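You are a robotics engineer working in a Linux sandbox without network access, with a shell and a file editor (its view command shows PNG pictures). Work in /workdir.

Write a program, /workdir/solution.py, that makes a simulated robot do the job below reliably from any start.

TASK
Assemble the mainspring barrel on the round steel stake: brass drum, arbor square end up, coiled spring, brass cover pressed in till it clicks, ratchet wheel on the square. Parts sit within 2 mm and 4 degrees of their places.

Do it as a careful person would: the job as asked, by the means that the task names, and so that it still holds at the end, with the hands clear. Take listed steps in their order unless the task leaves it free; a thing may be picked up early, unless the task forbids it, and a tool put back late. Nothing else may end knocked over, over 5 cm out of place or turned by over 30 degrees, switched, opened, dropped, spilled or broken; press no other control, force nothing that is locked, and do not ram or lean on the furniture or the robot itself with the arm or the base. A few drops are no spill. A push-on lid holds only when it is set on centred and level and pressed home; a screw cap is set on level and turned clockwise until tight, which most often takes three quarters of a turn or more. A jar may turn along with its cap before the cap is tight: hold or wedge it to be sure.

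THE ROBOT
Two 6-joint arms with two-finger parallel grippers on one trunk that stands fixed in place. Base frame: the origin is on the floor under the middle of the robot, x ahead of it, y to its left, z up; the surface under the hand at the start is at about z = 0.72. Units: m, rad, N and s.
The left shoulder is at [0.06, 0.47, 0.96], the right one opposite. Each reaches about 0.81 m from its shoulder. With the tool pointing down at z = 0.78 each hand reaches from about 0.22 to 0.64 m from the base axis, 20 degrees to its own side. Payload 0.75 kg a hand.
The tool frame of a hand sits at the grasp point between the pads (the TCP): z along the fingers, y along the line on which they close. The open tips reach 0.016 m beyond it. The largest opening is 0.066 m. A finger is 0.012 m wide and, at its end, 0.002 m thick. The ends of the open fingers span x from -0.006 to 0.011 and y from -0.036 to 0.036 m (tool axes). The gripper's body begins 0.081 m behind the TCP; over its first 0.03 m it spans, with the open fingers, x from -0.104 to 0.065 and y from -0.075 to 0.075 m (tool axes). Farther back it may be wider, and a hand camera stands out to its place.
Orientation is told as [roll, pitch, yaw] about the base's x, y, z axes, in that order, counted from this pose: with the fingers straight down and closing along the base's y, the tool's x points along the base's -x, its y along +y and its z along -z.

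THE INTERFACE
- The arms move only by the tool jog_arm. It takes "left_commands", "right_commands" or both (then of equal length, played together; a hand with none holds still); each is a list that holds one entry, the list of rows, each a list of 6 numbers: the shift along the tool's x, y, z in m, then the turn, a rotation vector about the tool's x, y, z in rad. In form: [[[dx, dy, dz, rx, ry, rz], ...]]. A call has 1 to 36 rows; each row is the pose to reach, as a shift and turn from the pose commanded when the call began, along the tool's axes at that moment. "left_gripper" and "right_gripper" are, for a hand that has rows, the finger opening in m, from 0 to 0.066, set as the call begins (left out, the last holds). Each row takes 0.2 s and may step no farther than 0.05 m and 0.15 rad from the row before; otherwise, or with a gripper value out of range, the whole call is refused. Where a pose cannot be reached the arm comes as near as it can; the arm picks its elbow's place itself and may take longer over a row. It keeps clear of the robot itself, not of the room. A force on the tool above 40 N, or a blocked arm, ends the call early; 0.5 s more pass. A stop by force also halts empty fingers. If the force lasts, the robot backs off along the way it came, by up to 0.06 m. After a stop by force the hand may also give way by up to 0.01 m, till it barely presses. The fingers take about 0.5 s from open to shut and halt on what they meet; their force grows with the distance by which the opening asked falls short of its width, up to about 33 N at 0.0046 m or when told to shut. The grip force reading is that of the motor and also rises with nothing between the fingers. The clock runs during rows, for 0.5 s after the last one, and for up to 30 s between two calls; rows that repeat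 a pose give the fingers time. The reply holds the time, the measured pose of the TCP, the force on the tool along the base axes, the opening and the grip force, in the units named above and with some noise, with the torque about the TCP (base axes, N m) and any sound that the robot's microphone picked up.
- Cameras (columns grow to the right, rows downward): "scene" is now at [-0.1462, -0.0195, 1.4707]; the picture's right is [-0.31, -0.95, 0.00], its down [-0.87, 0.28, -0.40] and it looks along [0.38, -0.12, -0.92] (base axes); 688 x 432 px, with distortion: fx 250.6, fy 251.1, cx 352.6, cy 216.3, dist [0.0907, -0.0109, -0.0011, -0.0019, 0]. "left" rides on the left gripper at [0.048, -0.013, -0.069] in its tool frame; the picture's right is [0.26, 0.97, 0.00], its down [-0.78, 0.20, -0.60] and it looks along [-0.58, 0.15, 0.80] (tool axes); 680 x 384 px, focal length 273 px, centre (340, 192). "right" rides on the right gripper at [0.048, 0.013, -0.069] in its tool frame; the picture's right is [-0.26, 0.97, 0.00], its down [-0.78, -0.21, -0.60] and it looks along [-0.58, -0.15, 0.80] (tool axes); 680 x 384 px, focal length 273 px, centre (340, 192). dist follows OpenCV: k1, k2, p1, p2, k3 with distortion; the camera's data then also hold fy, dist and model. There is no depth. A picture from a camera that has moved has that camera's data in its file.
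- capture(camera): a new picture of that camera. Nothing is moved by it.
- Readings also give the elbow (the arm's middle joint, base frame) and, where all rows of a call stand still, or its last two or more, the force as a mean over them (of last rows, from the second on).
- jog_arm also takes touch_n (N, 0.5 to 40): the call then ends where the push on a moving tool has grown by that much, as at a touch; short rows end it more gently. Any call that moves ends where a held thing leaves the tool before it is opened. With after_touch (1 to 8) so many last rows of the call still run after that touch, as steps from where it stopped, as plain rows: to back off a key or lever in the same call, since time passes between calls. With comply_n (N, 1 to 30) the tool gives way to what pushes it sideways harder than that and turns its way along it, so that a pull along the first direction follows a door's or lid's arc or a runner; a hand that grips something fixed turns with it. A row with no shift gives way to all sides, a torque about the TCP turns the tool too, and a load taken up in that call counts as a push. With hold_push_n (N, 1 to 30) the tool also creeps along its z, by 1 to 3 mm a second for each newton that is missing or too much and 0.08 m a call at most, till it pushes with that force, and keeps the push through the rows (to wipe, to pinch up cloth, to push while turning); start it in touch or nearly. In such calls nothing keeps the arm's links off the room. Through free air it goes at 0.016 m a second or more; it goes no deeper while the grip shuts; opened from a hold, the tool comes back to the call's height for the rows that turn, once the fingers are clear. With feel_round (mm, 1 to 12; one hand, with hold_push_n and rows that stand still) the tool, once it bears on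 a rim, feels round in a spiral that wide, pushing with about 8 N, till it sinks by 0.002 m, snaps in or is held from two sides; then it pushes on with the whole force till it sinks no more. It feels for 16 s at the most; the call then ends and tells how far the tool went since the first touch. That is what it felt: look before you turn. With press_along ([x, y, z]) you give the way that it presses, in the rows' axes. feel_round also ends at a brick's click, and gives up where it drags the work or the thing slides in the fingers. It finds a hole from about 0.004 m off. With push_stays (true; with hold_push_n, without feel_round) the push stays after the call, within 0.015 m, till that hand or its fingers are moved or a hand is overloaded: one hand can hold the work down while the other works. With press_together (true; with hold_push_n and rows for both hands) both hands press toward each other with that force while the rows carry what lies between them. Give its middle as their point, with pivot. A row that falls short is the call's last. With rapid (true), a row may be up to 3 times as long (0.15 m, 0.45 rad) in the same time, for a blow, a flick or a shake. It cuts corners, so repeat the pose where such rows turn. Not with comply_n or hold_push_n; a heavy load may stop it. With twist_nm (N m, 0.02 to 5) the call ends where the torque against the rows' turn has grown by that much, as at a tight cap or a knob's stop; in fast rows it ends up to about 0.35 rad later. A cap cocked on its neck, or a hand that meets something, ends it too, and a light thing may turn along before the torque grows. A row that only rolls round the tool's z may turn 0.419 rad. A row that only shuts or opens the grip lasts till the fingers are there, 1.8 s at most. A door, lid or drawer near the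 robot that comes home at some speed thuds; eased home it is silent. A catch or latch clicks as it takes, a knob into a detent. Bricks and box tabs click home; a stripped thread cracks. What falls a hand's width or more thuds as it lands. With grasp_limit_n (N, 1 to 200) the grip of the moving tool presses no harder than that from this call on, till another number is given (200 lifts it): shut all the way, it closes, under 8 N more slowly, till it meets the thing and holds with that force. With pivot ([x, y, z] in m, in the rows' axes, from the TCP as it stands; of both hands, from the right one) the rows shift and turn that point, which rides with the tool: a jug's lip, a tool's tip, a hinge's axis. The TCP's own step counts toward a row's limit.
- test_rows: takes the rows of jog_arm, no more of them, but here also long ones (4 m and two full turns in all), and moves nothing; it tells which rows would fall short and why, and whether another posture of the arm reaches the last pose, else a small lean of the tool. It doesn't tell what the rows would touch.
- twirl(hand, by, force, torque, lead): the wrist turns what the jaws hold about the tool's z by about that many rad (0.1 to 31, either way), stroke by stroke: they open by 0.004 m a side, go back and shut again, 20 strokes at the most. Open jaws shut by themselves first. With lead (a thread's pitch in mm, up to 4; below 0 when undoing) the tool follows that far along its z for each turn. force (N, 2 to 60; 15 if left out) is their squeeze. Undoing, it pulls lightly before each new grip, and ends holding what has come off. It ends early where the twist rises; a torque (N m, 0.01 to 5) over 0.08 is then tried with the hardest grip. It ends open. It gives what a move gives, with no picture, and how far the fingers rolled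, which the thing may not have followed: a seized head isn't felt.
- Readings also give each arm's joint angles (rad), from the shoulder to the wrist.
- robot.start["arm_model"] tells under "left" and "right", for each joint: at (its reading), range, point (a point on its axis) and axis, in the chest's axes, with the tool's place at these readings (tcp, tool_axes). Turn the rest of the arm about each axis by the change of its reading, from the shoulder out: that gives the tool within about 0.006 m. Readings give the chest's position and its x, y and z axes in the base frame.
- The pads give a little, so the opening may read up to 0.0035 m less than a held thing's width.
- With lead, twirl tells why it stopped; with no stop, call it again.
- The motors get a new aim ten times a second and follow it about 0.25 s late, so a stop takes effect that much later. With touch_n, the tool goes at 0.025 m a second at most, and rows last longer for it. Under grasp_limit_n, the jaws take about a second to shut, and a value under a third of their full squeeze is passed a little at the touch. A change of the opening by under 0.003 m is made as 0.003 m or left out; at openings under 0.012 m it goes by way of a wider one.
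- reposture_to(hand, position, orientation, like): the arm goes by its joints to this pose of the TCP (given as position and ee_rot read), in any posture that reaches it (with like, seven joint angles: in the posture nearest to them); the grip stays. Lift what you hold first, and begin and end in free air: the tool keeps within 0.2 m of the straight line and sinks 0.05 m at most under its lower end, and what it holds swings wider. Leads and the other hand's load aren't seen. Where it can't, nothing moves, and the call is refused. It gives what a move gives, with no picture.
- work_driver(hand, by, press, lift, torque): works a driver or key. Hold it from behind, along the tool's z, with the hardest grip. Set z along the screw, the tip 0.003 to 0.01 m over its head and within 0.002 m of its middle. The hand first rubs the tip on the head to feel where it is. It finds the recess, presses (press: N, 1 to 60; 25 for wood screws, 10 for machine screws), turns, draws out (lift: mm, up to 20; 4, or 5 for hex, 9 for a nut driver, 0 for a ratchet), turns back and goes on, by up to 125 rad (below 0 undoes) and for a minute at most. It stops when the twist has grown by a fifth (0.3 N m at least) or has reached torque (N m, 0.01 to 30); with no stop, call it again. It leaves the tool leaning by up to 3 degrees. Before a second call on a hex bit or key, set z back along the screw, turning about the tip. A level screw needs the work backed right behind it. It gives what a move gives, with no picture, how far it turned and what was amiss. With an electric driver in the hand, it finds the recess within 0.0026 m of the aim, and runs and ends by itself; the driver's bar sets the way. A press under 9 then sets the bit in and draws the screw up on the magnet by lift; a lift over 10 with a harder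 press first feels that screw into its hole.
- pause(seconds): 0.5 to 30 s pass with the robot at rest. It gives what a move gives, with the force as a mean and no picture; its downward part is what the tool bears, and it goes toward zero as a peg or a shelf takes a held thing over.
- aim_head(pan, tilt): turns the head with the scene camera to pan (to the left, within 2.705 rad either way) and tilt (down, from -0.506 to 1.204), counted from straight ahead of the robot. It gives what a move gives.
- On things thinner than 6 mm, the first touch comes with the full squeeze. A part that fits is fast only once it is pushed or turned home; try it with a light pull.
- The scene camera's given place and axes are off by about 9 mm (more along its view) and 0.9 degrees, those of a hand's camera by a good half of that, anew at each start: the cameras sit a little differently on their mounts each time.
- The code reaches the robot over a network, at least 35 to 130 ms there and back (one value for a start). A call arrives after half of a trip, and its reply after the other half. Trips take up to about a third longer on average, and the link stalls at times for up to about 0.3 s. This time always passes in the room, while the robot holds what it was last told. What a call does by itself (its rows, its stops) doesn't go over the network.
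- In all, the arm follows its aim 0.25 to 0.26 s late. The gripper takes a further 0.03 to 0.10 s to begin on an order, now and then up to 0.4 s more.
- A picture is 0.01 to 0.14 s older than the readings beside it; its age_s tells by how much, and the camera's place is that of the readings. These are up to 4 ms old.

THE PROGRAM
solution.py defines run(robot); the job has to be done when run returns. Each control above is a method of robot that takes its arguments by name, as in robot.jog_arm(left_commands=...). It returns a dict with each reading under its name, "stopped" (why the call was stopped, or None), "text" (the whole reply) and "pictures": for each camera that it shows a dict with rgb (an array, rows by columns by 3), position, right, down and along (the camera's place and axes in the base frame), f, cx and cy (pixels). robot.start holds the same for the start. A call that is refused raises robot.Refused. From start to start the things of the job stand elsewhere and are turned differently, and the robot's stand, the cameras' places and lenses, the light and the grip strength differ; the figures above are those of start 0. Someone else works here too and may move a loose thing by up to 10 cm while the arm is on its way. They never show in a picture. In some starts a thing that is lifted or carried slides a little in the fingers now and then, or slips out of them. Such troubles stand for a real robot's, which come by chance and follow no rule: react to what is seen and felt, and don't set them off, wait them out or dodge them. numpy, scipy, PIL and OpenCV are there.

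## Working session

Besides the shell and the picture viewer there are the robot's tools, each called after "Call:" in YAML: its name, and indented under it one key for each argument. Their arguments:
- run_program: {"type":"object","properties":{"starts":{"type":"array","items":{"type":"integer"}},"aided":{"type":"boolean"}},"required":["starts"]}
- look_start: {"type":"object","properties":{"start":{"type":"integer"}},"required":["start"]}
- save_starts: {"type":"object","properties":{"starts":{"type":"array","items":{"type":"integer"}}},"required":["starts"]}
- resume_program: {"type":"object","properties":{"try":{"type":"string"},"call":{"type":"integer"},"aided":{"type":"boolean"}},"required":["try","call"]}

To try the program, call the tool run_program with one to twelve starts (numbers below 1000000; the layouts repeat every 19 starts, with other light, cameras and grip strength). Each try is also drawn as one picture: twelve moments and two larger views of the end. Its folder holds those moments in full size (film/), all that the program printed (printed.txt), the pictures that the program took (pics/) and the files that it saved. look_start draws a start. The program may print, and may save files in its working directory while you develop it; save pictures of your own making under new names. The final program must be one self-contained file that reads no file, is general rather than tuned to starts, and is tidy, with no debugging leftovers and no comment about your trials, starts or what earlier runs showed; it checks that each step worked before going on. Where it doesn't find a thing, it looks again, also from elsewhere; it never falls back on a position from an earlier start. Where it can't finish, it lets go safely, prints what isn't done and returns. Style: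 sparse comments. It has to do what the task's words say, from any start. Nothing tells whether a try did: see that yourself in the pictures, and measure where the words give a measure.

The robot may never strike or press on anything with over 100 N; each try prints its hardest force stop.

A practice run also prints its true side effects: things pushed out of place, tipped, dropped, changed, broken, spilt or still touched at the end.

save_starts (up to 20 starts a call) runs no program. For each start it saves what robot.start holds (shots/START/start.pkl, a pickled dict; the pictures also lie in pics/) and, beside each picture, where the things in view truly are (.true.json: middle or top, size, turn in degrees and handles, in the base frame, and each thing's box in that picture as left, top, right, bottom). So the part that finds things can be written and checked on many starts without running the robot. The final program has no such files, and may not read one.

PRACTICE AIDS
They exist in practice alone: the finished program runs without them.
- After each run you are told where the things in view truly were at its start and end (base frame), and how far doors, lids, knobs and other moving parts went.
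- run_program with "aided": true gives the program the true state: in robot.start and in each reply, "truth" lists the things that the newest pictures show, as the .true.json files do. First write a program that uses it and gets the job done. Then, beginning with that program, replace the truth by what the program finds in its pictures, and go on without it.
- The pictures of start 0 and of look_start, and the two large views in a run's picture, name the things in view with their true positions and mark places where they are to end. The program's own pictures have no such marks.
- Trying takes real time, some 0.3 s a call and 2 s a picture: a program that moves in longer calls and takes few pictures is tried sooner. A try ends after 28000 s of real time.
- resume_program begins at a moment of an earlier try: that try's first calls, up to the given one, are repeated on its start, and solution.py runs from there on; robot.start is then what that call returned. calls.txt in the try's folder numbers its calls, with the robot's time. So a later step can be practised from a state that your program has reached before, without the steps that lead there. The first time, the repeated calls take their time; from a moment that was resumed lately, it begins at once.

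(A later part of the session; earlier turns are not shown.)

```bash
cd /workdir; cat src/a_base.py src/b1_shape.py src/b2_parts.py src/b3_view.py
```

```text
"""Assembles the mainspring barrel on the stake. Lengths are in mm, angles in rad."""
import contextlib
import copy
from collections import namedtuple

import cv2
import numpy as np

UP = np.array([0.0, 0.0, 1.0])
TOOL_DOWN = np.diag([-1.0, 1.0, -1.0])


class Trouble(Exception):
    """A step did not work."""


class Misfit(Trouble):
    """The part has to be taken hold of anew."""


class Lost(Trouble):
    def __init__(self, name):
        super().__init__(f"the {name} was not found")
        self.name = name


def unit(v):
    return v / np.linalg.norm(v, axis=-1, keepdims=True)


def rot(w):
    return cv2.Rodrigues(np.asarray(w, float))[0]


def rotvec(R):
    w = np.array([R[2, 1] - R[1, 2], R[0, 2] - R[2, 0], R[1, 0] - R[0, 1]]) / 2
    s, c = np.linalg.norm(w), (np.trace(R) - 1) / 2
    if s < 1e-4 and c < 0:
        return cv2.Rodrigues(np.ascontiguousarray(R))[0].ravel()
    return w * np.arctan2(s, c) / max(s, 1e-12)


def proper(R):
    u, _, v = np.linalg.svd(R)
    return u @ v


def pose(R=None, p=(0, 0, 0)):
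    T = np.eye(4)
    T[:3, :3] = np.eye(3) if R is None else R
    T[:3, 3] = p
    return T


def inv(T):
    return pose(T[:3, :3].T, -T[:3, :3].T @ T[:3, 3])


def apply(T, P):
    return np.asarray(P, float) @ T[:3, :3].T + T[:3, 3]


def lifted(z):
    return pose(p=(0, 0, z))


def spun(angle):
    return pose(rot(UP * angle))


def shifted(T, d):
    return pose(T[:3, :3], T[:3, 3] + d)


def swing(a, b):
    """The smallest turn that takes direction a to direction b."""
    w = np.cross(a, b)
    s = np.linalg.norm(w)
    return rot(w * np.arctan2(s, a @ b) / max(s, 1e-12))


def angle_between(a, b):
    return np.arctan2(np.linalg.norm(np.cross(a, b)), a @ b)


def wrap(a, period=2 * np.pi):
    return (a + period / 2) % period - period / 2


def from_rpy(e):
    return rot([0, 0, e[2]]) @ rot([0, e[1], 0]) @ rot([e[0], 0, 0]) @ TOOL_DOWN


def to_rpy(R):
    M = R @ TOOL_DOWN
    return [np.arctan2(M[2, 1], M[2, 2]), -np.arcsin(np.clip(M[2, 0], -1, 1)), np.arctan2(M[1, 0], M[0, 0])]


def heading(T):
    return np.arctan2(T[1, 0], T[0, 0])


def apart(a, b):
    return np.hypot(a[0] - b[0], a[1] - b[1])


def best(scored):
    return max(scored, key=lambda entry: entry[0])
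def square(half, z):
    return np.array([[half, half, z], [-half, half, z], [-half, -half, z], [half, -half, z]], float)


def circle(r, z, n=32):
    a = np.arange(n) * 2 * np.pi / n
    return np.c_[r * np.cos(a), r * np.sin(a), np.full(n, z)]


def loop(P):
    return list(zip(P, np.roll(P, -1, axis=0)))


class Shape:
    """The edges that a thing shows, and the bodies that hide them. It stands on z = 0."""

    def __init__(self, rings=(), walls=(), lines=(), profiles=(), boxes=()):
        self.rings = np.reshape(rings, (-1, 2)).astype(float)
        self.walls = np.reshape(walls, (-1, 3)).astype(float)
        self.lines = np.reshape(lines, (-1, 2, 3)).astype(float)
        self.boxes = np.reshape(boxes, (-1, 3)).astype(float)
        self.faces = np.reshape([f for p in profiles for f in loop(np.array(p, float))], (-1, 2, 2))

    def __add__(self, other):
        both = Shape()
        for name in vars(both):
            setattr(both, name, np.concatenate([getattr(self, name), getattr(other, name)]))
        return both

    def corners(self):
        return np.vstack([circle(r, z) for r, z in self.rings] + [self.lines.reshape(-1, 3)])

    def hides(self, P, eye, skin=0.3):
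        D = unit(eye - P) + 1e-9
        (r0, z0), (r1, z1) = self.faces.transpose(1, 2, 0)[..., None]
        z1 = np.where(np.abs(z1 - z0) < 1e-3, z0 + 1e-3, z1)
        slope = (r1 - r0) / (z1 - z0)
        r = r0 + slope * (P[:, 2] - z0)
        a = (D[:, :2] ** 2).sum(1) - (slope * D[:, 2]) ** 2
        b = (P[:, :2] * D[:, :2]).sum(1) - r * slope * D[:, 2]
        root = b * b - a * ((P[:, :2] ** 2).sum(1) - r * r)
        out = np.zeros(len(P), bool)
        for sign in (-1, 1):
            s = (sign * np.sqrt(np.abs(root)) - b) / a
            part = (P[:, 2] + s * D[:, 2] - z0) / (z1 - z0)
            out |= ((root > 0) & (s > skin) & (part > 0) & (part < 1)).any(0)
        for half, low, high in self.boxes:
            s = (np.array([[-half, -half, low], [half, half, high]])[:, None] - P) / D
            out |= s.max(0).min(1) > np.maximum(s.min(0).max(1), 0) + skin
        return out

    def edges(self, eye, step):
        """Points on the edges that show from the eye, with the edges' directions."""
        points, ways = [], []
        for r, z in self.rings:
            P = circle(r, z, int(max(8, 2 * np.pi * r / step)))
            points.append(P)
            ways.append(P[:, [1, 0, 2]] * [-1 / r, 1 / r, 0])
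        lines = list(self.lines)
        far = np.hypot(eye[0], eye[1])
        for r, z0, z1 in self.walls[self.walls[:, 0] < far]:
            for a in np.arctan2(eye[1], eye[0]) + np.array([-1, 1]) * np.arccos(r / far):
                lines.append([np.array([(r + 0.01) * np.cos(a), (r + 0.01) * np.sin(a), z]) for z in (z0, z1)])
        for a, b in lines:
            n = int(np.linalg.norm(np.cross(b - a, unit(eye - a))) / step + 0.3)
            points.append(a + np.outer((np.arange(n) + 0.5) / max(n, 1), b - a))
            ways.append(np.tile(unit(b - a), (n, 1)))
        points, ways = np.vstack(points), np.vstack(ways)
        shown = ~self.hides(points, eye)
        return points[shown], ways[shown]


class Group:
    """Shapes with their poses. They hide each other; screens only hide."""

    def __init__(self, members, screens=()):
        self.members, self.screens = list(members), list(screens)

    def corners(self):
        return np.vstack([apply(T, shape.corners()) for shape, T in self.members])

    def edges(self, eye, step):
        points, ways = [], []
        for shape, T in self.members:
            P, W = shape.edges(apply(inv(T), eye), step)
            P, W = apply(T, P), W @ T[:3, :3].T
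            for other, U in self.members + self.screens:
                if other is not shape:
                    shown = ~other.hides(apply(inv(U), P), apply(inv(U), eye))
                    P, W = P[shown], W[shown]
            points.append(P)
            ways.append(W)
        return np.vstack(points), np.vstack(ways)
def turned(profile, rings, walls=()):
    """A lathe part. The rings and walls that show are given by their corners in the profile."""
    return Shape([profile[i] for i in rings], [(*profile[i], profile[i + 1][1]) for i in walls], profiles=[profile])


def prism(half, z0, z1):
    edges = loop(square(half, z0)) + loop(square(half, z1)) + list(zip(square(half, z0), square(half, z1)))
    return Shape(lines=edges, boxes=[(half, z0, z1)])


def finger_corners(width, side, back):
    """Near-outer, near-inner and far-inner edge of a finger, so far back from its tip."""
    return np.array([[-4.9 - 0.21 * back, side * (width / 2 + 1.85 + 0.42 * back), back],
                     [-4.9 - 0.30 * back, side * (width / 2 + 0.094 * back), back],
                     [4.9 + 0.35 * back, side * (width / 2 + 0.094 * back), back]])


def finger_tips(width):
    lines = []
    for side in (-1, 1):
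        tip, near, far = (finger_corners(width, side, back) for back in (0, 1, 22))
        lines += [(near[0], far[0]), (near[2], far[2]), (tip[1] + [1, 0, 0], tip[2] - [1, 0, 0])]
    return Shape(lines=lines)


SAW = np.stack([circle(14.5, 3, 24), apply(spun(0.267), circle(17.4, 3, 24))], 1).reshape(-1, 3)
SQUARE_HOLE = Shape(lines=loop(square(2.9, 11)))
TOOTHLESS = turned([(3.2, 0), (15.5, 0), (15.5, 3), (7.5, 3), (7.5, 11), (3.2, 11)], range(2, 6), [3])
SHAPES = {
    "stake": turned([(4.4, 5), (0, 5), (0, 0), (40, 0), (40, 28.8), (39, 29.8), (31.6, 29.8), (30.45, 28.8), (30.45, 26), (4.4, 26)],
                    range(3, 10), [3]),
    "drum": turned([(4.3, 0), (29, 0), (29, 4.7), (26.3, 4.7), (26.3, 23.2), (23.9, 23.2), (23.9, 20), (22, 20), (22, 3.8), (4.8, 3.8)],
                   range(3, 10), [3]),
    "arbor": turned([(0, 0), (4, 0), (4, 12), (7, 12), (7, 26.5), (5.5, 28.5), (4, 28.5), (4, 39.3), (0, 39.3)], range(1, 8), [1, 3, 6])
    + prism(2.65, 39.3, 57),
    "spring": turned([(9.2, 0), (20.2, 0), (20.2, 15), (9.2, 15)], range(4), [1]),
    "cover": turned([(4.05, 0), (23.3, 0), (23.3, 2.6), (8.95, 2.6), (7.9, 3.65), (7.9, 10.7), (4.05, 10.7)], range(1, 7), [4]),
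    "ratchet": turned([(0, 0), (14.3, 0), (14.3, 3), (7.5, 3), (7.5, 11), (0, 11)], [3, 4], [3]) + Shape(lines=loop(SAW)) + SQUARE_HOLE,
    "block": prism(30, 0, 22),
}
ARBOR_OVER_BLOCK = Group([(SHAPES["arbor"], np.eye(4))], [(SHAPES["block"], lifted(-10))])
SHAPES["arbor in block"] = Group([(SHAPES["arbor"], np.eye(4)), (SHAPES["block"], lifted(-10))])

# Over the table: a part's foot when seated, and where it enters. Over its foot: its top and the finger tips. Its width there.
Part = namedtuple("Part", "seat entry top grasp width")
PARTS = {
    "drum": Part(26.0, 29.8, 23.2, 11.5, 52.6),
    "arbor": Part(17.7, 29.7, 57.0, 23.0, 13.0),
    "spring": Part(29.7, 49.2, 15.0, 10.0, 41.2),
    "cover": Part(46.1, 74.7, 10.7, 5.0, 14.5),
    "ratchet": Part(57.0, 74.7, 11.0, 5.3, 13.5),
}
SPRING_RELEASE = 41.8
KEYED = ("arbor", "ratchet")
HUBBED = ("cover", "ratchet")
COLOUR_AXES = np.array([[0.33, 0.34, 0.33], [0.9, -0.9, 0.0], [0.4, 0.4, -0.8]], np.float32)


def sample(image, uv):
    uv = np.asarray(uv, np.float32).reshape(len(uv), -1, 2)
    return cv2.remap(image, uv, None, cv2.INTER_LINEAR, borderMode=cv2.BORDER_CONSTANT)


def slopes(image):
    return [cv2.Scharr(image, cv2.CV_32F, dx, 1 - dx, scale=1 / 32) for dx in (1, 0)]


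class View:
    """A picture in which shapes are looked for. Poses are in the camera's frame."""

    def __init__(self, picture):
        self.rgb = picture["rgb"].astype(np.float32)
        self.K = np.array([[picture["f"], 0, picture["cx"] - 0.5], [0, picture["f"], picture["cy"] - 0.5], [0, 0, 1]])
        self.f = picture["f"]
        self.levels = [cv2.GaussianBlur(self.rgb, (0, 0), 0.55) @ COLOUR_AXES.T]
        for _ in range(2):
            self.levels.append(cv2.pyrDown(self.levels[-1]))
        self.gx, self.gy = slopes(self.levels[0])
        self.free = np.zeros(self.rgb.shape[:2], np.uint8)
        self.free[3:-3, 3:-3] = 1

    def softened(self, blur):
        new = copy.copy(self)
        new.levels = [cv2.GaussianBlur(level, (0, 0), blur / 2 ** i) for i, level in enumerate(self.levels)]
        new.gx, new.gy = slopes(new.levels[0])
        return new

    def project(self, P):
        return P[..., :2] / np.maximum(P[..., 2:], 1.0) * self.f + self.K[:2, 2]

    def hull(self, P):
        out = np.zeros_like(self.free)
        uv = np.clip(self.project(P), -3000, 3000)
        return cv2.fillConvexPoly(out, cv2.convexHull(np.round(uv).astype(np.int32)), 1)

    def silhouette(self, shape, T):
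        out = np.zeros_like(self.free)
        for face in shape.faces:
            a, b = (np.round(self.project(apply(T, circle(*corner)))).astype(np.int32) for corner in face)
            for quad in np.stack([a, b, np.roll(b, 1, 0), np.roll(a, 1, 0)], 1):
                cv2.fillConvexPoly(out, cv2.convexHull(quad), 1)
        for half, low, high in shape.boxes:
            out |= self.hull(apply(T, np.vstack([square(half, low), square(half, high)])))
        return out

    def without(self, mask, margin=2):
        new = copy.copy(self)
        new.free = self.free & (1 - cv2.dilate(mask, np.ones((2 * margin + 1,) * 2, np.uint8)))
        return new

    def outline(self, shape, T, gap=2.0):
        """The shape's edge points that are in plain view, and the share of all that they make up."""
        depth = apply(T, shape.corners().mean(0))[2]
        P, ways = shape.edges(inv(T)[:3, 3], gap * max(depth, 30) / self.f)
        if not len(P):
            return P, ways, 0.0
        free = sample(self.free, self.project(apply(T, P))).ravel() > 0
        return P[free], ways[free], free.mean()

    def crossings(self, T, P, ways, reach):
        """For each edge point: its place and normal in the picture, and the picture's edges along that normal."""
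        X = apply(T, P)
        uv = self.project(X)
        t = unit(self.project(X + 0.1 * ways @ T[:3, :3].T) - uv + 1e-9)
        n = t[:, ::-1] * [-1, 1]
        s = np.arange(-np.ceil(reach) - 1, np.ceil(reach) + 1.01, 0.5)
        at = uv[:, None] + s[:, None] * n[:, None]
        gx, gy = (sum(sample(g, at + k * t[:, None]) for k in (-1, 0, 1)) / 3 for g in (self.gx, self.gy))
        across, along = (np.linalg.norm(gx * d[:, None, :1] + gy * d[:, None, 1:], axis=2) for d in (n, t))
        before, peak, after = across[:, :-4], across[:, 2:-2], across[:, 4:]
        crest = (peak >= across[:, 1:-3]) & (peak > across[:, 3:-1])
        offset = s[2:-2] + np.clip(0.5 * (before - after) / np.minimum(before - 2 * peak + after, -1e-3), -0.6, 0.6)
        along = along[:, 2:-2]
        strength = crest * np.maximum(peak ** 2 - 3 * along ** 2, 0) / (peak ** 2 + along ** 2 + 25)
        return X, n, offset, strength

    def score(self, shape, T):
        P, ways, share = self.outline(shape, T)
        if len(P) < 12:
            return 0.0
        _, _, offset, strength = self.crossings(T, P, ways, 1)
        return float((strength * np.exp(-0.5 * (offset / 0.6) ** 2)).max(1).mean() * min(1, 0.7 + share))

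    def fit(self, shape, T, prior, spreads=(2.0, 1.4, 1.0, 0.7, 0.5, 0.4)):
        """Moves the shape till its edges lie on the picture's."""
        for i, spread in enumerate(spreads):
            if i % 3 == 0:
                P, ways, _ = self.outline(shape, T)
            if len(P) < 12:
                break
            X, n, offset, strength = self.crossings(T, P, ways, 2.2 * spread)
            pull = np.c_[n, -(n * X[:, :2]).sum(1) / X[:, 2]] * (self.f / X[:, 2:]) @ T[:3, :3]
            J = np.c_[pull, np.cross(P - prior.pivot, pull)]
            error, stiffness = prior.pull(T)
            x = np.zeros(6)
            for _ in range(3):
                w = strength * np.exp(-0.5 * ((offset - (J @ x)[:, None]) / spread) ** 2)
                w /= (w.sum(1, keepdims=True) + 0.15) * max(1.0, spread) ** 2
                x = np.linalg.solve(J.T * w.sum(1) @ J + stiffness, J.T @ (w * offset).sum(1) - stiffness @ error)
            T = T @ prior.step(x)
        return T

    def settle(self, shape, T, prior):
        """The best of several fits, begun around T. Returns its score and pose."""
        def rated(T):
            return self.score(shape, T) * prior.credit(T), T

        kept = best(rated(self.fit(shape, T, p, (3.0, 2.2, 1.6, 1.2, 0.8, 0.5))) for p in (prior, prior.untiltable()))
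        tilt = min(prior.tilt, 0.05)
        for _ in range(2):
            before, T = kept
            pivot = apply(T, prior.pivot)
            nudges = [shifted(T, pivot * s * min(0.03, prior.along / pivot[2])) for s in (-1, 1)]
            nudges += [T @ prior.step(s * tilt * np.eye(6)[i]) for i in (3, 4) for s in (-1, 1) if tilt > 0.015]
            for N in nudges:
                kept = best([kept, rated(self.fit(shape, N, prior, (1.4, 0.9, 0.6)))])
            if kept[0] < before + 0.02:
                break
        return rated(self.fit(shape, kept[1], prior, (0.6, 0.5, 0.4)))

    def candidates(self, shape, T, reach, depth_error, spins=(0.0,), count=4):
        """The likeliest poses of the shape on the plane of T, within reach of it."""
        corners = shape.corners()
        middle = corners[:, 2].mean()
        grain = np.hypot(corners[:, 0], corners[:, 1]).max() / 20
        height = inv(T)[2, 3] - middle
        tile = min(2 * reach, 0.25 * height)
        steps = int(np.ceil(reach / tile - 0.5))
        scales = 1 + 0.05 * np.arange(-round(30 * depth_error / height), round(30 * depth_error / height) + 1)
        found = []
        for x, y in tile * (np.mgrid[-steps:steps + 1, -steps:steps + 1].reshape(2, -1).T):
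            if np.hypot(x, y) < reach + 0.7 * tile:
                found += self.search_tile(shape, T @ pose(p=(x, y, 0)), middle, tile, grain, scales, spins)
        kept = []
        for _, C in sorted(found, key=lambda f: -f[0]):
            spot = self.project(apply(C, UP * middle))
            if len(kept) < count and all(np.linalg.norm(spot - s) > 3 * grain * self.f / C[2, 3] for s, _ in kept):
                kept.append((spot, C))
        return [C for _, C in kept]

    def search_tile(self, shape, T, middle, tile, grain, scales, spins):
        eye, centre = inv(T)[:3, 3], apply(T, UP * middle)
        spot = self.project(centre)
        margin = 0.5 * tile * self.f / max(centre[2], 1)
        if centre[2] < 30 or np.any(spot < -margin) or np.any(spot > np.add(self.free.shape[::-1], margin)) \
                or np.hypot(eye[0], eye[1]) > 2.2 * (eye[2] - middle):
            return []
        templates = []
        for spin in spins:
            P, ways = (v @ spun(spin)[:3, :3].T for v in shape.edges(apply(spun(-spin), eye), 1.5 * grain))
            a, b = ((eye + (X - eye) * (middle - eye[2]) / (X[:, 2:] - eye[2]))[:, :2] for X in (P, P + 0.1 * ways))
            twice = 2 * np.arctan2(*(b - a).T[::-1])
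            templates += [(spin, s, a * s / grain, -np.cos(twice), -np.sin(twice)) for s in scales]
        shift = int(tile / grain / 2) + 2
        half = int(max(np.abs(t[2]).max() for t in templates)) + 2
        size = 2 * (half + shift) + 1
        plane = np.array([[grain, 0, -grain * (half + shift)], [0, grain, -grain * (half + shift)], [0, 0, 1]])
        H = self.K @ np.c_[T[:3, :2], centre] @ plane
        level = int(np.clip(np.log2(grain * self.f / centre[2]) + 0.5, 0, 2))
        flags = cv2.INTER_LINEAR | cv2.WARP_INVERSE_MAP
        top = cv2.warpPerspective(self.levels[level], np.diag([0.5 ** level, 0.5 ** level, 1]) @ H, (size, size), flags=flags)
        free = cv2.erode(cv2.warpPerspective(self.free, H, (size, size), flags=flags), np.ones((3, 3), np.uint8))
        if free.mean() < 0.15:
            return []
        gx, gy = slopes(cv2.GaussianBlur(top, (0, 0), 0.5))
        xx, yy, xy = (gx * gx).sum(2), (gy * gy).sum(2), (gx * gy).sum(2)
        plus, cross = (free * m / (xx + yy + 36) for m in (xx - yy, 2 * xy))
        found = []
        for spin, s, uv, cos, sin in templates:
            u, v = np.round(uv + half).astype(int).T
            response = 0
            for field, weights in ((plus, cos), (cross, sin)):
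                kernel = np.zeros((2 * half + 1,) * 2, np.float32)
                np.add.at(kernel, (v, u), weights / len(u))
                response = response + cv2.matchTemplate(field, kernel, cv2.TM_CCORR)
            _, value, _, at = cv2.minMaxLoc(response)
            C = T @ pose(p=np.r_[(np.array(at) - shift) * grain, 0]) @ spun(spin)
            found.append((value, shifted(C, apply(C, UP * middle) * (1 / s - 1))))
        return found


class Prior:
    """A pose as expected, and by how much it may be off: across, along its z, in tilt and in spin."""

    def __init__(self, T, across, along, tilt, spin=1e-4, height=0.0):
        self.T, self.along, self.tilt, self.pivot = T, along, tilt, UP * height
        self.stiffness = np.diag(1 / np.array([across, across, along, tilt, tilt, spin]) ** 2)

    def step(self, x):
        R = rot(x[3:])
        return pose(R, x[:3] + self.pivot - R @ self.pivot)

    def pull(self, T):
        shift = (apply(T, self.pivot) - apply(self.T, self.pivot)) @ T[:3, :3]
        axis = self.T[:3, 2] @ T[:3, :3]
        return np.r_[shift, axis[1], -axis[0], 0], self.stiffness

    def credit(self, T):
        error, stiffness = self.pull(T)
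        return 1 / (1 + (error @ stiffness @ error / 30) ** 2)

    def untiltable(self):
        new = copy.copy(self)
        new.stiffness = self.stiffness * [1, 1, 1, 300, 300, 1]
        return new


def recognise(view, name, shape, T, reach, depth, tilt):
    """Looks for a thing near a pose in the camera's frame. Returns the fit, over 1 where it is good, and the pose."""
    middle, wide = shape.corners()[:, 2].mean(), reach > 20
    if name == "spring":
        view = view.softened(1.0)
    spins = np.arange(12) * np.pi / 24 if wide and name == "arbor" else (0.0,)
    starts = view.candidates(TOOTHLESS if name == "ratchet" else shape, T, reach, depth, spins, 4 if wide else 2) + [T]
    if name == "ratchet" and wide:
        starts = [view.settle(TOOTHLESS, C, Prior(C, 8, depth, tilt, height=middle))[1] for C in starts]
        starts = [C @ spun(k * np.pi / 36) for C in starts for k in range(3)]
    score, T = best(view.settle(shape, C, Prior(C, 8, depth, tilt, 0.1 if name in KEYED else 1e-4, middle)) for C in starts)
    if name == "ratchet":
        hole, T = best((view.score(SQUARE_HOLE, U), U) for U in (T @ spun(k * np.pi / 12) for k in range(-2, 4)))
        score += hole
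    D.show(view, [(shape, T)], f"{name} {score:.2f}")  #dev
    return score / {"ratchet": 0.52, "spring": 0.33}.get(name, 0.36), T
```

```bash
cd /workdir; cat src/c_kin.py src/d_arm.py src/e_hand.py src/f_plan.py src/g_survey.py
```

```text
class Chain:
    """Kinematics of one arm from the robot's own model."""

    JOINTS = [0, 1, 3, 4, 5, 6]

    def __init__(self, start, side):
        model = start["arm_model"][side]
        chest = pose(proper(np.array(start["chest axes"]).T), 1000 * np.array(start["chest position"]))
        self.at = np.array(model["at"])[self.JOINTS]
        self.range = np.array(model["range"])[self.JOINTS]
        self.point = apply(chest, 1000 * np.array(model["point"])[self.JOINTS])
        self.axis = unit(np.array(model["axis"])[self.JOINTS]) @ chest[:3, :3].T
        self.tool = chest @ pose(proper(np.array(model["tool_axes"]).T), 1000 * np.array(model["tcp"]))
        self.shoulder, elbow, wrist = self.point[[1, 2, 4]]
        self.links = np.linalg.norm(elbow - self.shoulder), np.linalg.norm(wrist - elbow)
        self.wrist_in_tool = apply(inv(self.tool), wrist)

    def forward(self, q):
        """The tool's pose and its Jacobian."""
        R, t, axes, points = np.eye(3), np.zeros(3), [], []
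        for a, p, d in zip(self.axis, self.point, q - self.at):
            axes.append(R @ a)
            points.append(R @ p + t)
            M = rot(a * d)
            R, t = R @ M, R @ (p - M @ p) + t
        T = pose(R, t) @ self.tool
        axes = np.array(axes)
        return T, np.vstack([np.cross(axes, T[:3, 3] - points).T, axes.T])

    def polish(self, T, q):
        q = np.array(q, float)
        for _ in range(8):
            now, J = self.forward(q)
            e = np.r_[T[:3, 3] - now[:3, 3], 200 * rotvec(T[:3, :3] @ now[:3, :3].T)]
            if np.abs(e).max() < 1e-3:
                break
            J[3:] *= 200
            q += np.clip(np.linalg.solve(J.T @ J + 0.01 * np.eye(6), J.T @ e), -0.2, 0.2)
        return q

    def inverse(self, T):
        """Joints for a pose, elbow up and wrist bent down; None where there are none."""
        def turn(axis, a, b):
            a, b = a - axis * (a @ axis), b - axis * (b @ axis)
            return np.arctan2(np.cross(a, b) @ axis, a @ b)

        (upper, fore), ax = self.links, self.axis
        want = apply(T, self.wrist_in_tool) - self.shoulder
        span = np.linalg.norm(want)
        if not 120 < span < upper + fore - 1:
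            return None
        elbow, wrist = self.point[2] - self.shoulder, self.point[4] - self.shoulder
        bend = np.arccos((span ** 2 - upper ** 2 - fore ** 2) / (2 * upper * fore))
        now = turn(ax[2], elbow, wrist - elbow)
        d2 = np.sign(now) * bend - now
        d0 = turn(ax[0], wrist, want)
        d1 = turn(ax[1], elbow + rot(ax[2] * d2) @ (wrist - elbow), rot(-ax[0] * d0) @ want)
        M = (rot(ax[0] * d0) @ rot(ax[1] * d1) @ rot(ax[2] * d2)).T @ T[:3, :3] @ self.tool[:3, :3].T
        now = turn(ax[4], ax[3], ax[5])
        d4 = np.sign(now) * angle_between(ax[3], M @ ax[5]) - now
        d3 = turn(ax[3], rot(ax[4] * d4) @ ax[5], M @ ax[5])
        d5 = turn(ax[5], ax[4], (rot(ax[3] * d3) @ rot(ax[4] * d4)).T @ M @ ax[4])
        q = self.polish(T, wrap(self.at + [d0, d1, d2, d3, d4, d5]))
        inside = (q > self.range[:, 0] + 0.03) & (q < self.range[:, 1] - 0.03)
        return q if inside.all() else None
TIPS = pose(TOOL_DOWN, (2.2, 0, 16))
# Friction keeps each joint this far from its aim: while its angle grows, and while it shrinks.
LAGS = 0.001 * np.array([[-1.5, 4, 1, -4, -2, -4], [1.5, 40, 13, 1, 3, 3]])
JOINT_STIFFNESS = 1000 * np.array([150, 265, 227, 20, 37, 10])


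class Arm:
    """One arm, steered by its joints. Its frame lies between the finger tips, z up along the hand, x away from the camera."""

    def __init__(self, robot, side):
        self.robot, self.side = robot, side
        self.chain = Chain(robot.start, side)
        self.sag, self.sags = np.eye(4), []
        self.astray, self.snapped = True, False
        self.learned = np.zeros((2, 6))
        self.read(robot.start)
        self.aim = self.q.copy()

    def read(self, reply):
        self.tool = pose(from_rpy(reply[self.side + "_ee_rot"]), 1000 * np.array(reply[self.side + "_position"]))
        self.q = self.chain.polish(self.tool, np.array(reply[self.side + "_joint angles"])[Chain.JOINTS])
        self.width = 1000 * reply[self.side + "_gripper_width"]
        self.reply = reply  #dev

    @property
    def frame(self):
        return self.tool @ TIPS @ self.sag

    def tool_for(self, frame):
        return frame @ inv(TIPS @ self.sag)

    def joints_for(self, frame):
        return self.chain.inverse(self.tool_for(frame))

    def lags(self, q):
        reach = apart(apply(self.chain.forward(q)[0], self.chain.wrist_in_tool), self.chain.shoulder)
        return LAGS + self.learned + np.outer([2e-5, 6.8e-5], np.eye(6)[1]) * (reach - 450)

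    def rows(self, aims):
        back = inv(self.chain.forward(self.aim)[0])
        rows, turn = [], np.zeros(3)
        for q in aims:
            step = back @ self.chain.forward(q)[0]
            w = rotvec(step[:3, :3])
            turn = w if np.linalg.norm(w - turn) < np.pi else w - 2 * np.pi * unit(w)
            rows.append(np.r_[step[:3, 3] / 1000, turn].tolist())
        return {self.side + "_commands": [rows]}

    def send(self, aims, grip=None, **options):
        if grip is not None:
            options[self.side + "_gripper"] = float(np.clip(grip, 0, 66)) / 1000
        short = []
        for a, b in zip([self.aim, *aims], aims):
            S = inv(self.chain.forward(a)[0]) @ self.chain.forward(b)[0]
            count = 1 + int(max(np.linalg.norm(S[:3, 3]) / 42, np.linalg.norm(rotvec(S[:3, :3])) / 0.13))
            short += list(np.linspace(a, b, count + 1)[1:])
        for i in range(0, len(short), 36):
            before = self.q, self.aim  #dev
            reply = self.robot.jog_arm(**self.rows(short[i:i + 36]), **options)
            self.read(reply)
            self.aim = short[i:i + 36][-1]
            D.MOVES.append((self.side, len(self.robot.log), *before, np.array(short[i:i + 36]), self.q))  #dev
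            self.snapped |= "snap" in reply["text"] or "click" in reply["text"]
            if D.extra(reply): D.log("TOLD", D.extra(reply))  #dev
            if reply["stopped"] or "out of reach" in reply["text"]:
                self.aim, self.astray = self.q, True
                raise Trouble(f"the {self.side} arm stopped short: {reply['stopped'] or 'out of reach'}")

    def resync(self):
        """Where the commanded pose is not known, rises a little to one that is."""
        inward = unit((self.chain.shoulder - self.tool[:3, 3]) * [1, 1, 0])
        for T in (shifted(self.tool, 15 * UP + back * inward) for back in (0, 15, 40)):
            if self.astray:
                with contextlib.suppress(self.robot.Refused):
                    self.read(self.robot.reposture_to(
                        hand=self.side, position=(T[:3, 3] / 1000).tolist(), orientation=to_rpy(T[:3, :3])))
                    self.aim, self.astray = self.chain.polish(T, self.q), False

    def set_grip(self, width, rows=4):
        self.send([self.aim] * rows, width)

    def relax(self):
        self.send([self.q - self.lags(self.q).mean(0)] * 2)

    def line(self, frame, step):
        """Joints along the straight way to a pose."""
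        start, goal = self.tool @ TIPS, self.tool_for(frame) @ TIPS
        shift, turn = goal[:3, 3] - start[:3, 3], rotvec(goal[:3, :3] @ start[:3, :3].T)
        count = int(np.ceil(max(np.linalg.norm(shift) / step, np.linalg.norm(turn) / 0.06, 0.1)))
        path = [self.q]
        for s in np.arange(1, count + 1) / count:
            path.append(self.chain.polish(pose(rot(turn * s) @ start[:3, :3], start[:3, 3] + shift * s) @ inv(TIPS), path[-1]))
        return path[1:]

    def follow(self, path, grip=None, learn=True):
        """Takes the joints along a path, aiming ahead of each by what its friction holds back."""
        anchor, aim, aims = self.q, self.aim, []
        way, run = np.zeros(6), np.zeros(6)
        for q in path:
            moves = np.abs(q - anchor) > [0.0004, 0.002, 0.001, 0.0015, 0.0015, 0.005]
            way = np.where(moves, np.sign(q - anchor), way)
            run = run * (run * way > 0) + moves * (q - anchor)
            anchor = np.where(moves, q, anchor)
            aim = np.where(way == 0, aim, q - np.where(way > 0, *self.lags(q)))
            aims.append(aim)
        self.send(aims + [aim], grip)
        if learn:
            self.learned += 0.25 * np.array([run > 0.015, run < -0.015]) * np.clip(self.q - path[-1], -0.006, 0.006)

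    def glide(self, frame, step=12.0, grip=None):
        self.follow(self.line(frame, step), grip)

    def levers(self, point):
        """How a point of the hand moves and turns with each joint."""
        T, J = self.chain.forward(self.q)
        return np.vstack([J[:3] + np.cross(J[3:].T, apply(self.frame, point) - T[:3, 3]).T, J[3:]])

    def lean_on(self, force, point):
        """The change of aim that adds this force at a point of the hand."""
        return self.levers(point)[:3].T @ force / JOINT_STIFFNESS

    def sink(self, frame, point=(0, 0, 0), give=5.5):
        """Takes a point of the hand down to its place in a pose, the elbow still. Tells whether it got there unhindered."""
        goal, now = apply(frame, point), apply(self.frame, point)
        z, stalls = now[2], 0
        while now[2] > goal[2] + 1.2 and stalls < 3:
            z = max(goal[2], min(z, now[2]) - 3.6, now[2] - give)
            miss = np.r_[goal[:2] - now[:2], z - now[2], 40 * rotvec(frame[:3, :3] @ self.frame[:3, :3].T)]
            step = np.linalg.lstsq(self.levers(point) * np.outer([1, 1, 1, 40, 40, 40], [1, 1, 0, 1, 1, 1]), miss, rcond=None)[0]
            step[1] = max(step[1], 0.0025)
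            self.follow([self.q + step * s for s in (0.33, 0.67, 1)], learn=False)
            before, now = now, apply(self.frame, point)
            stalls = stalls + 1 if before[2] - now[2] < 0.7 else 0
            D.log("  sink", now - goal, "lag", 1000 * (self.q - self.aim))  #dev
        return stalls < 3

    def sidestep(self, goal, point):
        """The steps of two joints that bring a point of the hand over a place."""
        J, step = self.levers(point)[:2], np.zeros(6)
        pair = [0, max((3, 4), key=lambda j: abs(np.linalg.det(J[:, [0, j]])))]
        step[pair] = np.linalg.solve(J[:, pair], (goal - apply(self.frame, point))[:2])
        return step

    def trim(self, floor, point, within):
        """Brings a point of the hand straight over a place by the readings."""
        push = np.zeros(6)
        for _ in range(6):
            now, J = apply(self.frame, point), self.levers(point)[:3]
            D.log("  trim", now - floor, "lag", 1000 * (self.q - self.aim))  #dev
            step = self.sidestep(floor, point)
            if now[2] + J[2] @ step < floor[2]:
                step[1] = (floor[2] + 2 - now[2] - J[2] @ step) / J[2, 1]
            elif apart(floor, now) < within:
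                return
            step *= np.abs(step) * np.linalg.norm(J, axis=0) > 0.5 * within
            push *= np.sign(push) == np.sign(step)
            before = self.q
            self.send([np.where(step == 0, self.aim, self.q + step + push - np.where(step > 0, *self.lags(self.q)))] * 2)
            stuck = (self.q - before) * np.sign(step) < 0.4 * np.abs(step)
            push = stuck * (push + np.sign(step) * [0.001, 0.004, 0, 0.002, 0.0025, 0])
        D.log("  trim end", apply(self.frame, point) - floor)  #dev

    def stir(self, goal, point, force):
        """Bears down lightly and wobbles a point of the hand about a place."""
        lags = self.lags(self.q)
        middle = self.q + self.sidestep(goal, point) - lags.mean(0)
        middle[1] = self.q[1] - lags[0, 1] + self.lean_on(-4 * UP, point)[1]
        sizes = [min(force, 0.4 * i, 0.6 * (34 - i)) for i in range(35)]
        self.send([middle + self.lean_on(rot(UP * 0.6 * i)[0] * size, point) * [1, 0, 0, 1, 1, 0] for i, size in enumerate(sizes)])

    def reaches(self, frames):
        aims = [self.joints_for(frame) for frame in frames]
        if any(q is None for q in aims):
            return False
        aims = [*np.linspace(self.aim, aims[0], 7)[1:], *aims[1:]]
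        return "fall short" not in self.robot.test_rows(**self.rows(aims))["text"]

    def travel(self, frame, grip=None):
        """Swings to a pose by the joints, over the way's lower end."""
        goal = self.joints_for(frame)
        if goal is not None and self.sags:
            self.sag = best((-np.linalg.norm(q - goal), sag) for q, sag in self.sags[::-1])[1]
            goal = self.joints_for(frame)
        if goal is None:
            raise Trouble("a pose is out of reach")
        floor = min(self.frame[2, 3], frame[2, 3])
        arch = min(15, 0.15 * apart(self.frame[:3, 3], frame[:3, 3]))
        path, last = [], self.tool
        fine = int(np.abs(goal - self.q).max() / 0.015) + 2
        for i in range(1, fine + 1):
            q = self.q + (goal - self.q) * i / fine
            T = self.chain.forward(q)[0]
            T = shifted(T, UP * max(0.0, floor + arch * min(1, 4 * i / fine, 4 - 4 * i / fine) - (T @ TIPS)[2, 3]))
            gentle = min(1.0, 0.4 + 0.3 * len(path), 0.3 + 0.06 * (fine - i))
            if i == fine or np.linalg.norm(T[:3, 3] - last[:3, 3]) > 18 * gentle \
                    or np.linalg.norm(rotvec(T[:3, :3].T @ last[:3, :3])) > 0.085 * gentle:
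                path.append(self.chain.polish(T, q))
                last = T
        self.follow(path, grip)
class Hand(Arm):
    """An arm with its camera, and the part that it holds."""

    def __init__(self, robot, side):
        super().__init__(robot, side)
        picture = robot.start["pictures"][side]
        camera = pose(proper(np.c_[picture["right"], picture["down"], picture["along"]]), 1000 * np.array(picture["position"]))
        self.nominal = self.tips = inv(camera) @ self.tool @ TIPS
        self.outward = 1 if side == "left" else -1
        self.cargo = self.held = None

    @property
    def camera(self):
        return self.frame @ inv(self.tips)

    def picture(self):
        return View(self.robot.capture(camera=self.side)["pictures"][self.side])

    def park(self):
        aside = pose(rot([0, 0.3, 0]), (400, 520 * self.outward, 1000))
        if np.linalg.norm((aside - self.frame)[:3, 3]) > 40:
            self.travel(aside)

    def get_ready(self):
        shots = [(View(self.robot.start["pictures"][self.side]), 1000 * self.robot.start[self.side + "_gripper_width"])]
        self.resync()
        self.park()
        for opening in (40, 66):
            self.set_grip(opening)
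            shots.append((self.picture(), self.width))
        self.calibrate(shots)

    def calibrate(self, shots):
        """Finds where the finger tips are in the camera's frame, from pictures and their openings."""
        prior = Prior(self.nominal, 8, 8, 0.006, 0.006)
        shots = [(view, finger_tips(width)) for view, width in shots]
        tries = [view.fit(shape, T, prior, (4, 3, 2, 1.4, 1, 0.7, 0.5, 0.4))
                 for view, shape in shots for T in view.candidates(shape, self.nominal, 22, 14, count=2)]
        score, self.tips = best([(0.0, self.nominal)] + [(np.mean([view.score(shape, T) for view, shape in shots]), T) for T in tries])
        D.log("calibrated", self.side, score, (inv(self.nominal) @ self.tips)[:3, 3])  #dev

    def look(self):
        """A picture without the fingers."""
        view = self.picture()
        fingers = [np.vstack([finger_corners(self.width, side, back) for back in (0, 62)]) for side in (-1, 1)]
        rest = view.without(view.hull(apply(self.tips, fingers[0])) | view.hull(apply(self.tips, fingers[1])))
        if self.cargo == "arbor":
            rest.free |= view.free & view.hull(apply(self.tips @ self.held, np.vstack([circle(4.5, 45), circle(5.5, 58)])))
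        return rest

    def level(self, T):
        """Corrects the readings by a thing that stands upright at this pose in the camera's frame."""
        self.sag = self.sag @ pose(swing((inv(self.tips) @ T)[:3, 2], self.frame[2, :3]))
        self.sags = [(q, sag) for q, sag in self.sags if np.linalg.norm(q - self.q) > 0.3] + [(self.q, self.sag)]

    def holds(self):
        return self.cargo is not None and self.width > 3

    def grip(self, name, place):
        self.relax()
        self.set_grip(0, 6)
        held = inv(self.frame) @ place
        self.cargo, self.held = name, shifted(held, [0, -apply(held, UP * PARTS[name].grasp)[1], 0])
        D.log("gripped", self.width, inv(held)[:3, 3], self.reply[self.side + "_finger_force"])  #dev
        if abs(self.width - PARTS[name].width) > 3.5:
            self.let_go()
            raise Trouble(f"the {name} was not gripped")

    def let_go(self, gap=14):
        self.relax()
        self.set_grip(max(self.width, PARTS[self.cargo].width) + gap)
        self.cargo = self.held = None

    def rise(self, z):
        """Straight up, slowly at first, till the tips or what they hold are at this height."""
        for most, step in ((18, 3), (np.inf, 10)):
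            short = z - (self.frame @ self.held if self.cargo else self.frame)[2, 3]
            if short > 3:
                self.glide(shifted(self.frame, UP * min(short, most)), step)

    def look_past_cargo(self):
        """Finds how the part sits in the fingers now, and returns the rest of the picture."""
        view = self.look()
        if self.cargo is None:
            return view
        shape = SHAPES[self.cargo]
        fit, T = recognise(view, self.cargo, shape, self.tips @ self.held, 4, 4, 0.04)
        D.log("held", self.cargo, fit, inv(inv(self.tips) @ T)[:3, 3], "tilt", np.degrees(np.arcsin((inv(self.tips) @ T)[:2, 2])), "spin", np.degrees(heading(inv(self.tips) @ T)), "w", self.width)  #dev
        if fit < 0.8 or not self.holds():
            raise Trouble(f"the {self.cargo} does not sit well in the fingers")
        self.held = inv(self.tips) @ T
        if self.cargo != "arbor" and PARTS[self.cargo].top - inv(self.held)[2, 3] < (1.5 if self.cargo == "spring" else 3):
            raise Misfit(f"the {self.cargo} has slid to the very tips of the fingers")
        return view.without(view.silhouette(shape, T) | view.hull(apply(T, SAW)) * (self.cargo == "ratchet"))
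CLEAR = 92.0
YAWS = np.arange(48) * np.pi / 24


def planned_hold(hand, name, *places):
    """How to hold a part for work at these places: near the tips' low corner, leaning so that the camera is over it."""
    far = max(apart(hand.chain.shoulder, T[:3, 3]) for T in places)
    return inv(pose(rot([0, np.interp(far, (610, 690), (0.45, 0.62)), 0]), (-2.5, 0, PARTS[name].grasp)))


def stance(yaw, point, held):
    """The hand's pose that has a part, held like this, upright at a point."""
    R = swing(held[:3, 2], UP)
    R = rot(UP * (yaw - heading(R))) @ R
    return pose(R, point - R @ held[:3, 3])


def strain(q):
    """How badly a posture suits fine work: stretched, near a joint's end, or with a wrist that can flop."""
    excess = [0.9 - q[2], 0.8 - q[4], q[4] - 1.9, abs(q[5]) - 2.5, abs(q[3]) - 1.0, 0.25 - abs(q[3])]
    return np.sum((np.maximum(excess, 0) * [6, 4, 5, 6, 2, 2]) ** 2)


def crowding(frame, opening, obstacles):
    """How near the fingers and the gripper's body come to the points."""
    x, y, z = apply(inv(frame), obstacles).T
    fingers = np.max([np.abs(x) - 5 - 0.35 * z, np.abs(y) - opening / 2 - 2 - 0.42 * z, -z], 0)
    body = np.max([97 - z, x - 106, -63 - x, np.abs(y) - 75], 0)
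    return (max(0.0, 20 - np.minimum(fingers, body).min(initial=99)) / 5) ** 2


def effort(hand, frames, obstacles, opening):
    """The cost of work at these poses. The last of them is the lowest."""
    joints = [hand.joints_for(frame) for frame in frames]
    if any(q is None for q in joints) or np.ptp(joints, axis=0).max() > 2:
        return np.inf
    return max(strain(q) for q in joints) + 0.05 * np.abs(joints[0] - hand.q).sum() + crowding(frames[-1], opening, obstacles)
TABLE = 720.0
# A thing's radius and middle height; its tint against the table's (red over blue, green, lightness) and that tint's spread.
Look = namedtuple("Look", "radius height tint spread")
LOOKS = {
    "stake": Look(42, 16, (-0.155, -0.007, -0.3), (0.06, 0.014, 0.35)),
    "drum": Look(28, 11, (0.21, 0.036, -0.45), (0.09, 0.022, 0.5)),
    "arbor": Look(35, 12, (-0.03, -0.025, -0.45), (0.07, 0.013, 0.3)),
    "spring": Look(22, 8, (-0.235, -0.033, -0.9), (0.08, 0.025, 0.4)),
    "cover": Look(22, 2, (0.04, 0.038, -0.13), (0.07, 0.014, 0.4)),
    "ratchet": Look(16, 3, (-0.13, -0.005, -0.2), (0.06, 0.014, 0.4)),
}


def tints(rgb):
    red, green, blue = np.moveaxis(rgb, -1, 0)
    total = red + green + blue + 30
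    return np.stack([(red - blue) / total, (green - (red + blue) / 2) / total, np.log(total)], -1)


def ring_mean(image, inner, outer):
    """Around each pixel. Complex values are directions at twice their angle, and count as far as they point outward."""
    span = np.arange(-int(outer) - 1, int(outer) + 2)
    z = span + 1j * span[:, None]
    kernel = 1.0 * (np.abs(z) >= inner) * (np.abs(z) <= outer)
    kernel = kernel / kernel.sum() * (np.exp(2j * np.angle(z)) if np.iscomplexobj(image) else 1)
    return cv2.filter2D(image.real, -1, kernel.real) + cv2.filter2D(image.imag, -1, kernel.imag)


class Survey:
    """The head camera's picture as a map of the table."""

    CELL = 2.0

    def __init__(self, picture):
        self.eye = 1000 * np.array(picture["position"])
        x, y = np.mgrid[190:760:self.CELL, -500:500:self.CELL]
        self.grid = np.dstack([x, y, np.full_like(x, TABLE)])
        rays = (self.grid - self.eye).reshape(-1, 3) @ proper(np.c_[picture["right"], picture["down"], picture["along"]])
        K = np.array([[picture["f"], 0, picture["cx"] - 0.5], [0, picture.get("fy", picture["f"]), picture["cy"] - 0.5], [0, 0, 1]])
        uv = cv2.projectPoints(rays, np.zeros(3), np.zeros(3), K, np.array(picture.get("dist", np.zeros(5)), float))[0]
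        top = sample(picture["rgb"].astype(np.float32), uv.reshape(*x.shape, 2))
        gx, gy = slopes(cv2.GaussianBlur(top @ COLOUR_AXES.T, (0, 0), 1.0))
        self.edges = ((gx + 1j * gy) ** 2).sum(2) / ((gx ** 2 + gy ** 2).sum(2) + 9)
        self.tint = tints(top)
        self.tint -= np.median(self.tint[(x > 300) & (x < 600) & (np.abs(y) < 300)], axis=0)
        self.handy = np.clip((720 - np.maximum(x + 60, np.hypot(x - 60, np.abs(y) - 470))) / 60, 0.05, 1)

    def find(self, name, doubted):
        """The likeliest place of a thing. Doubted holds the middles and radii of areas that count less."""
        look = LOOKS[name]
        alike = np.exp(-0.5 * (((self.tint - look.tint) / look.spread) ** 2).sum(2)).astype(np.float32)
        r = look.radius / self.CELL
        inside, around = ring_mean(alike, 0, r), ring_mean(alike, 1.1 * r + 2, 1.1 * r + 8)
        response = np.maximum(inside - 1.5 * around, 0.3 * inside)
        response *= self.handy * ring_mean(self.edges, 0.85 * r - 0.7, 1.15 * r + 0.7)
        feet = self.grid + (self.eye - self.grid) * [1, 1, 0] * look.height / (self.eye[2] - TABLE)
        for point, radius in doubted:
            response[apart(np.moveaxis(feet, -1, 0), point) < radius] *= 0.2
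        self.peak, self.response, self.feet = response.max(), response, feet  #dev
        return feet.reshape(-1, 3)[response.argmax()]
```

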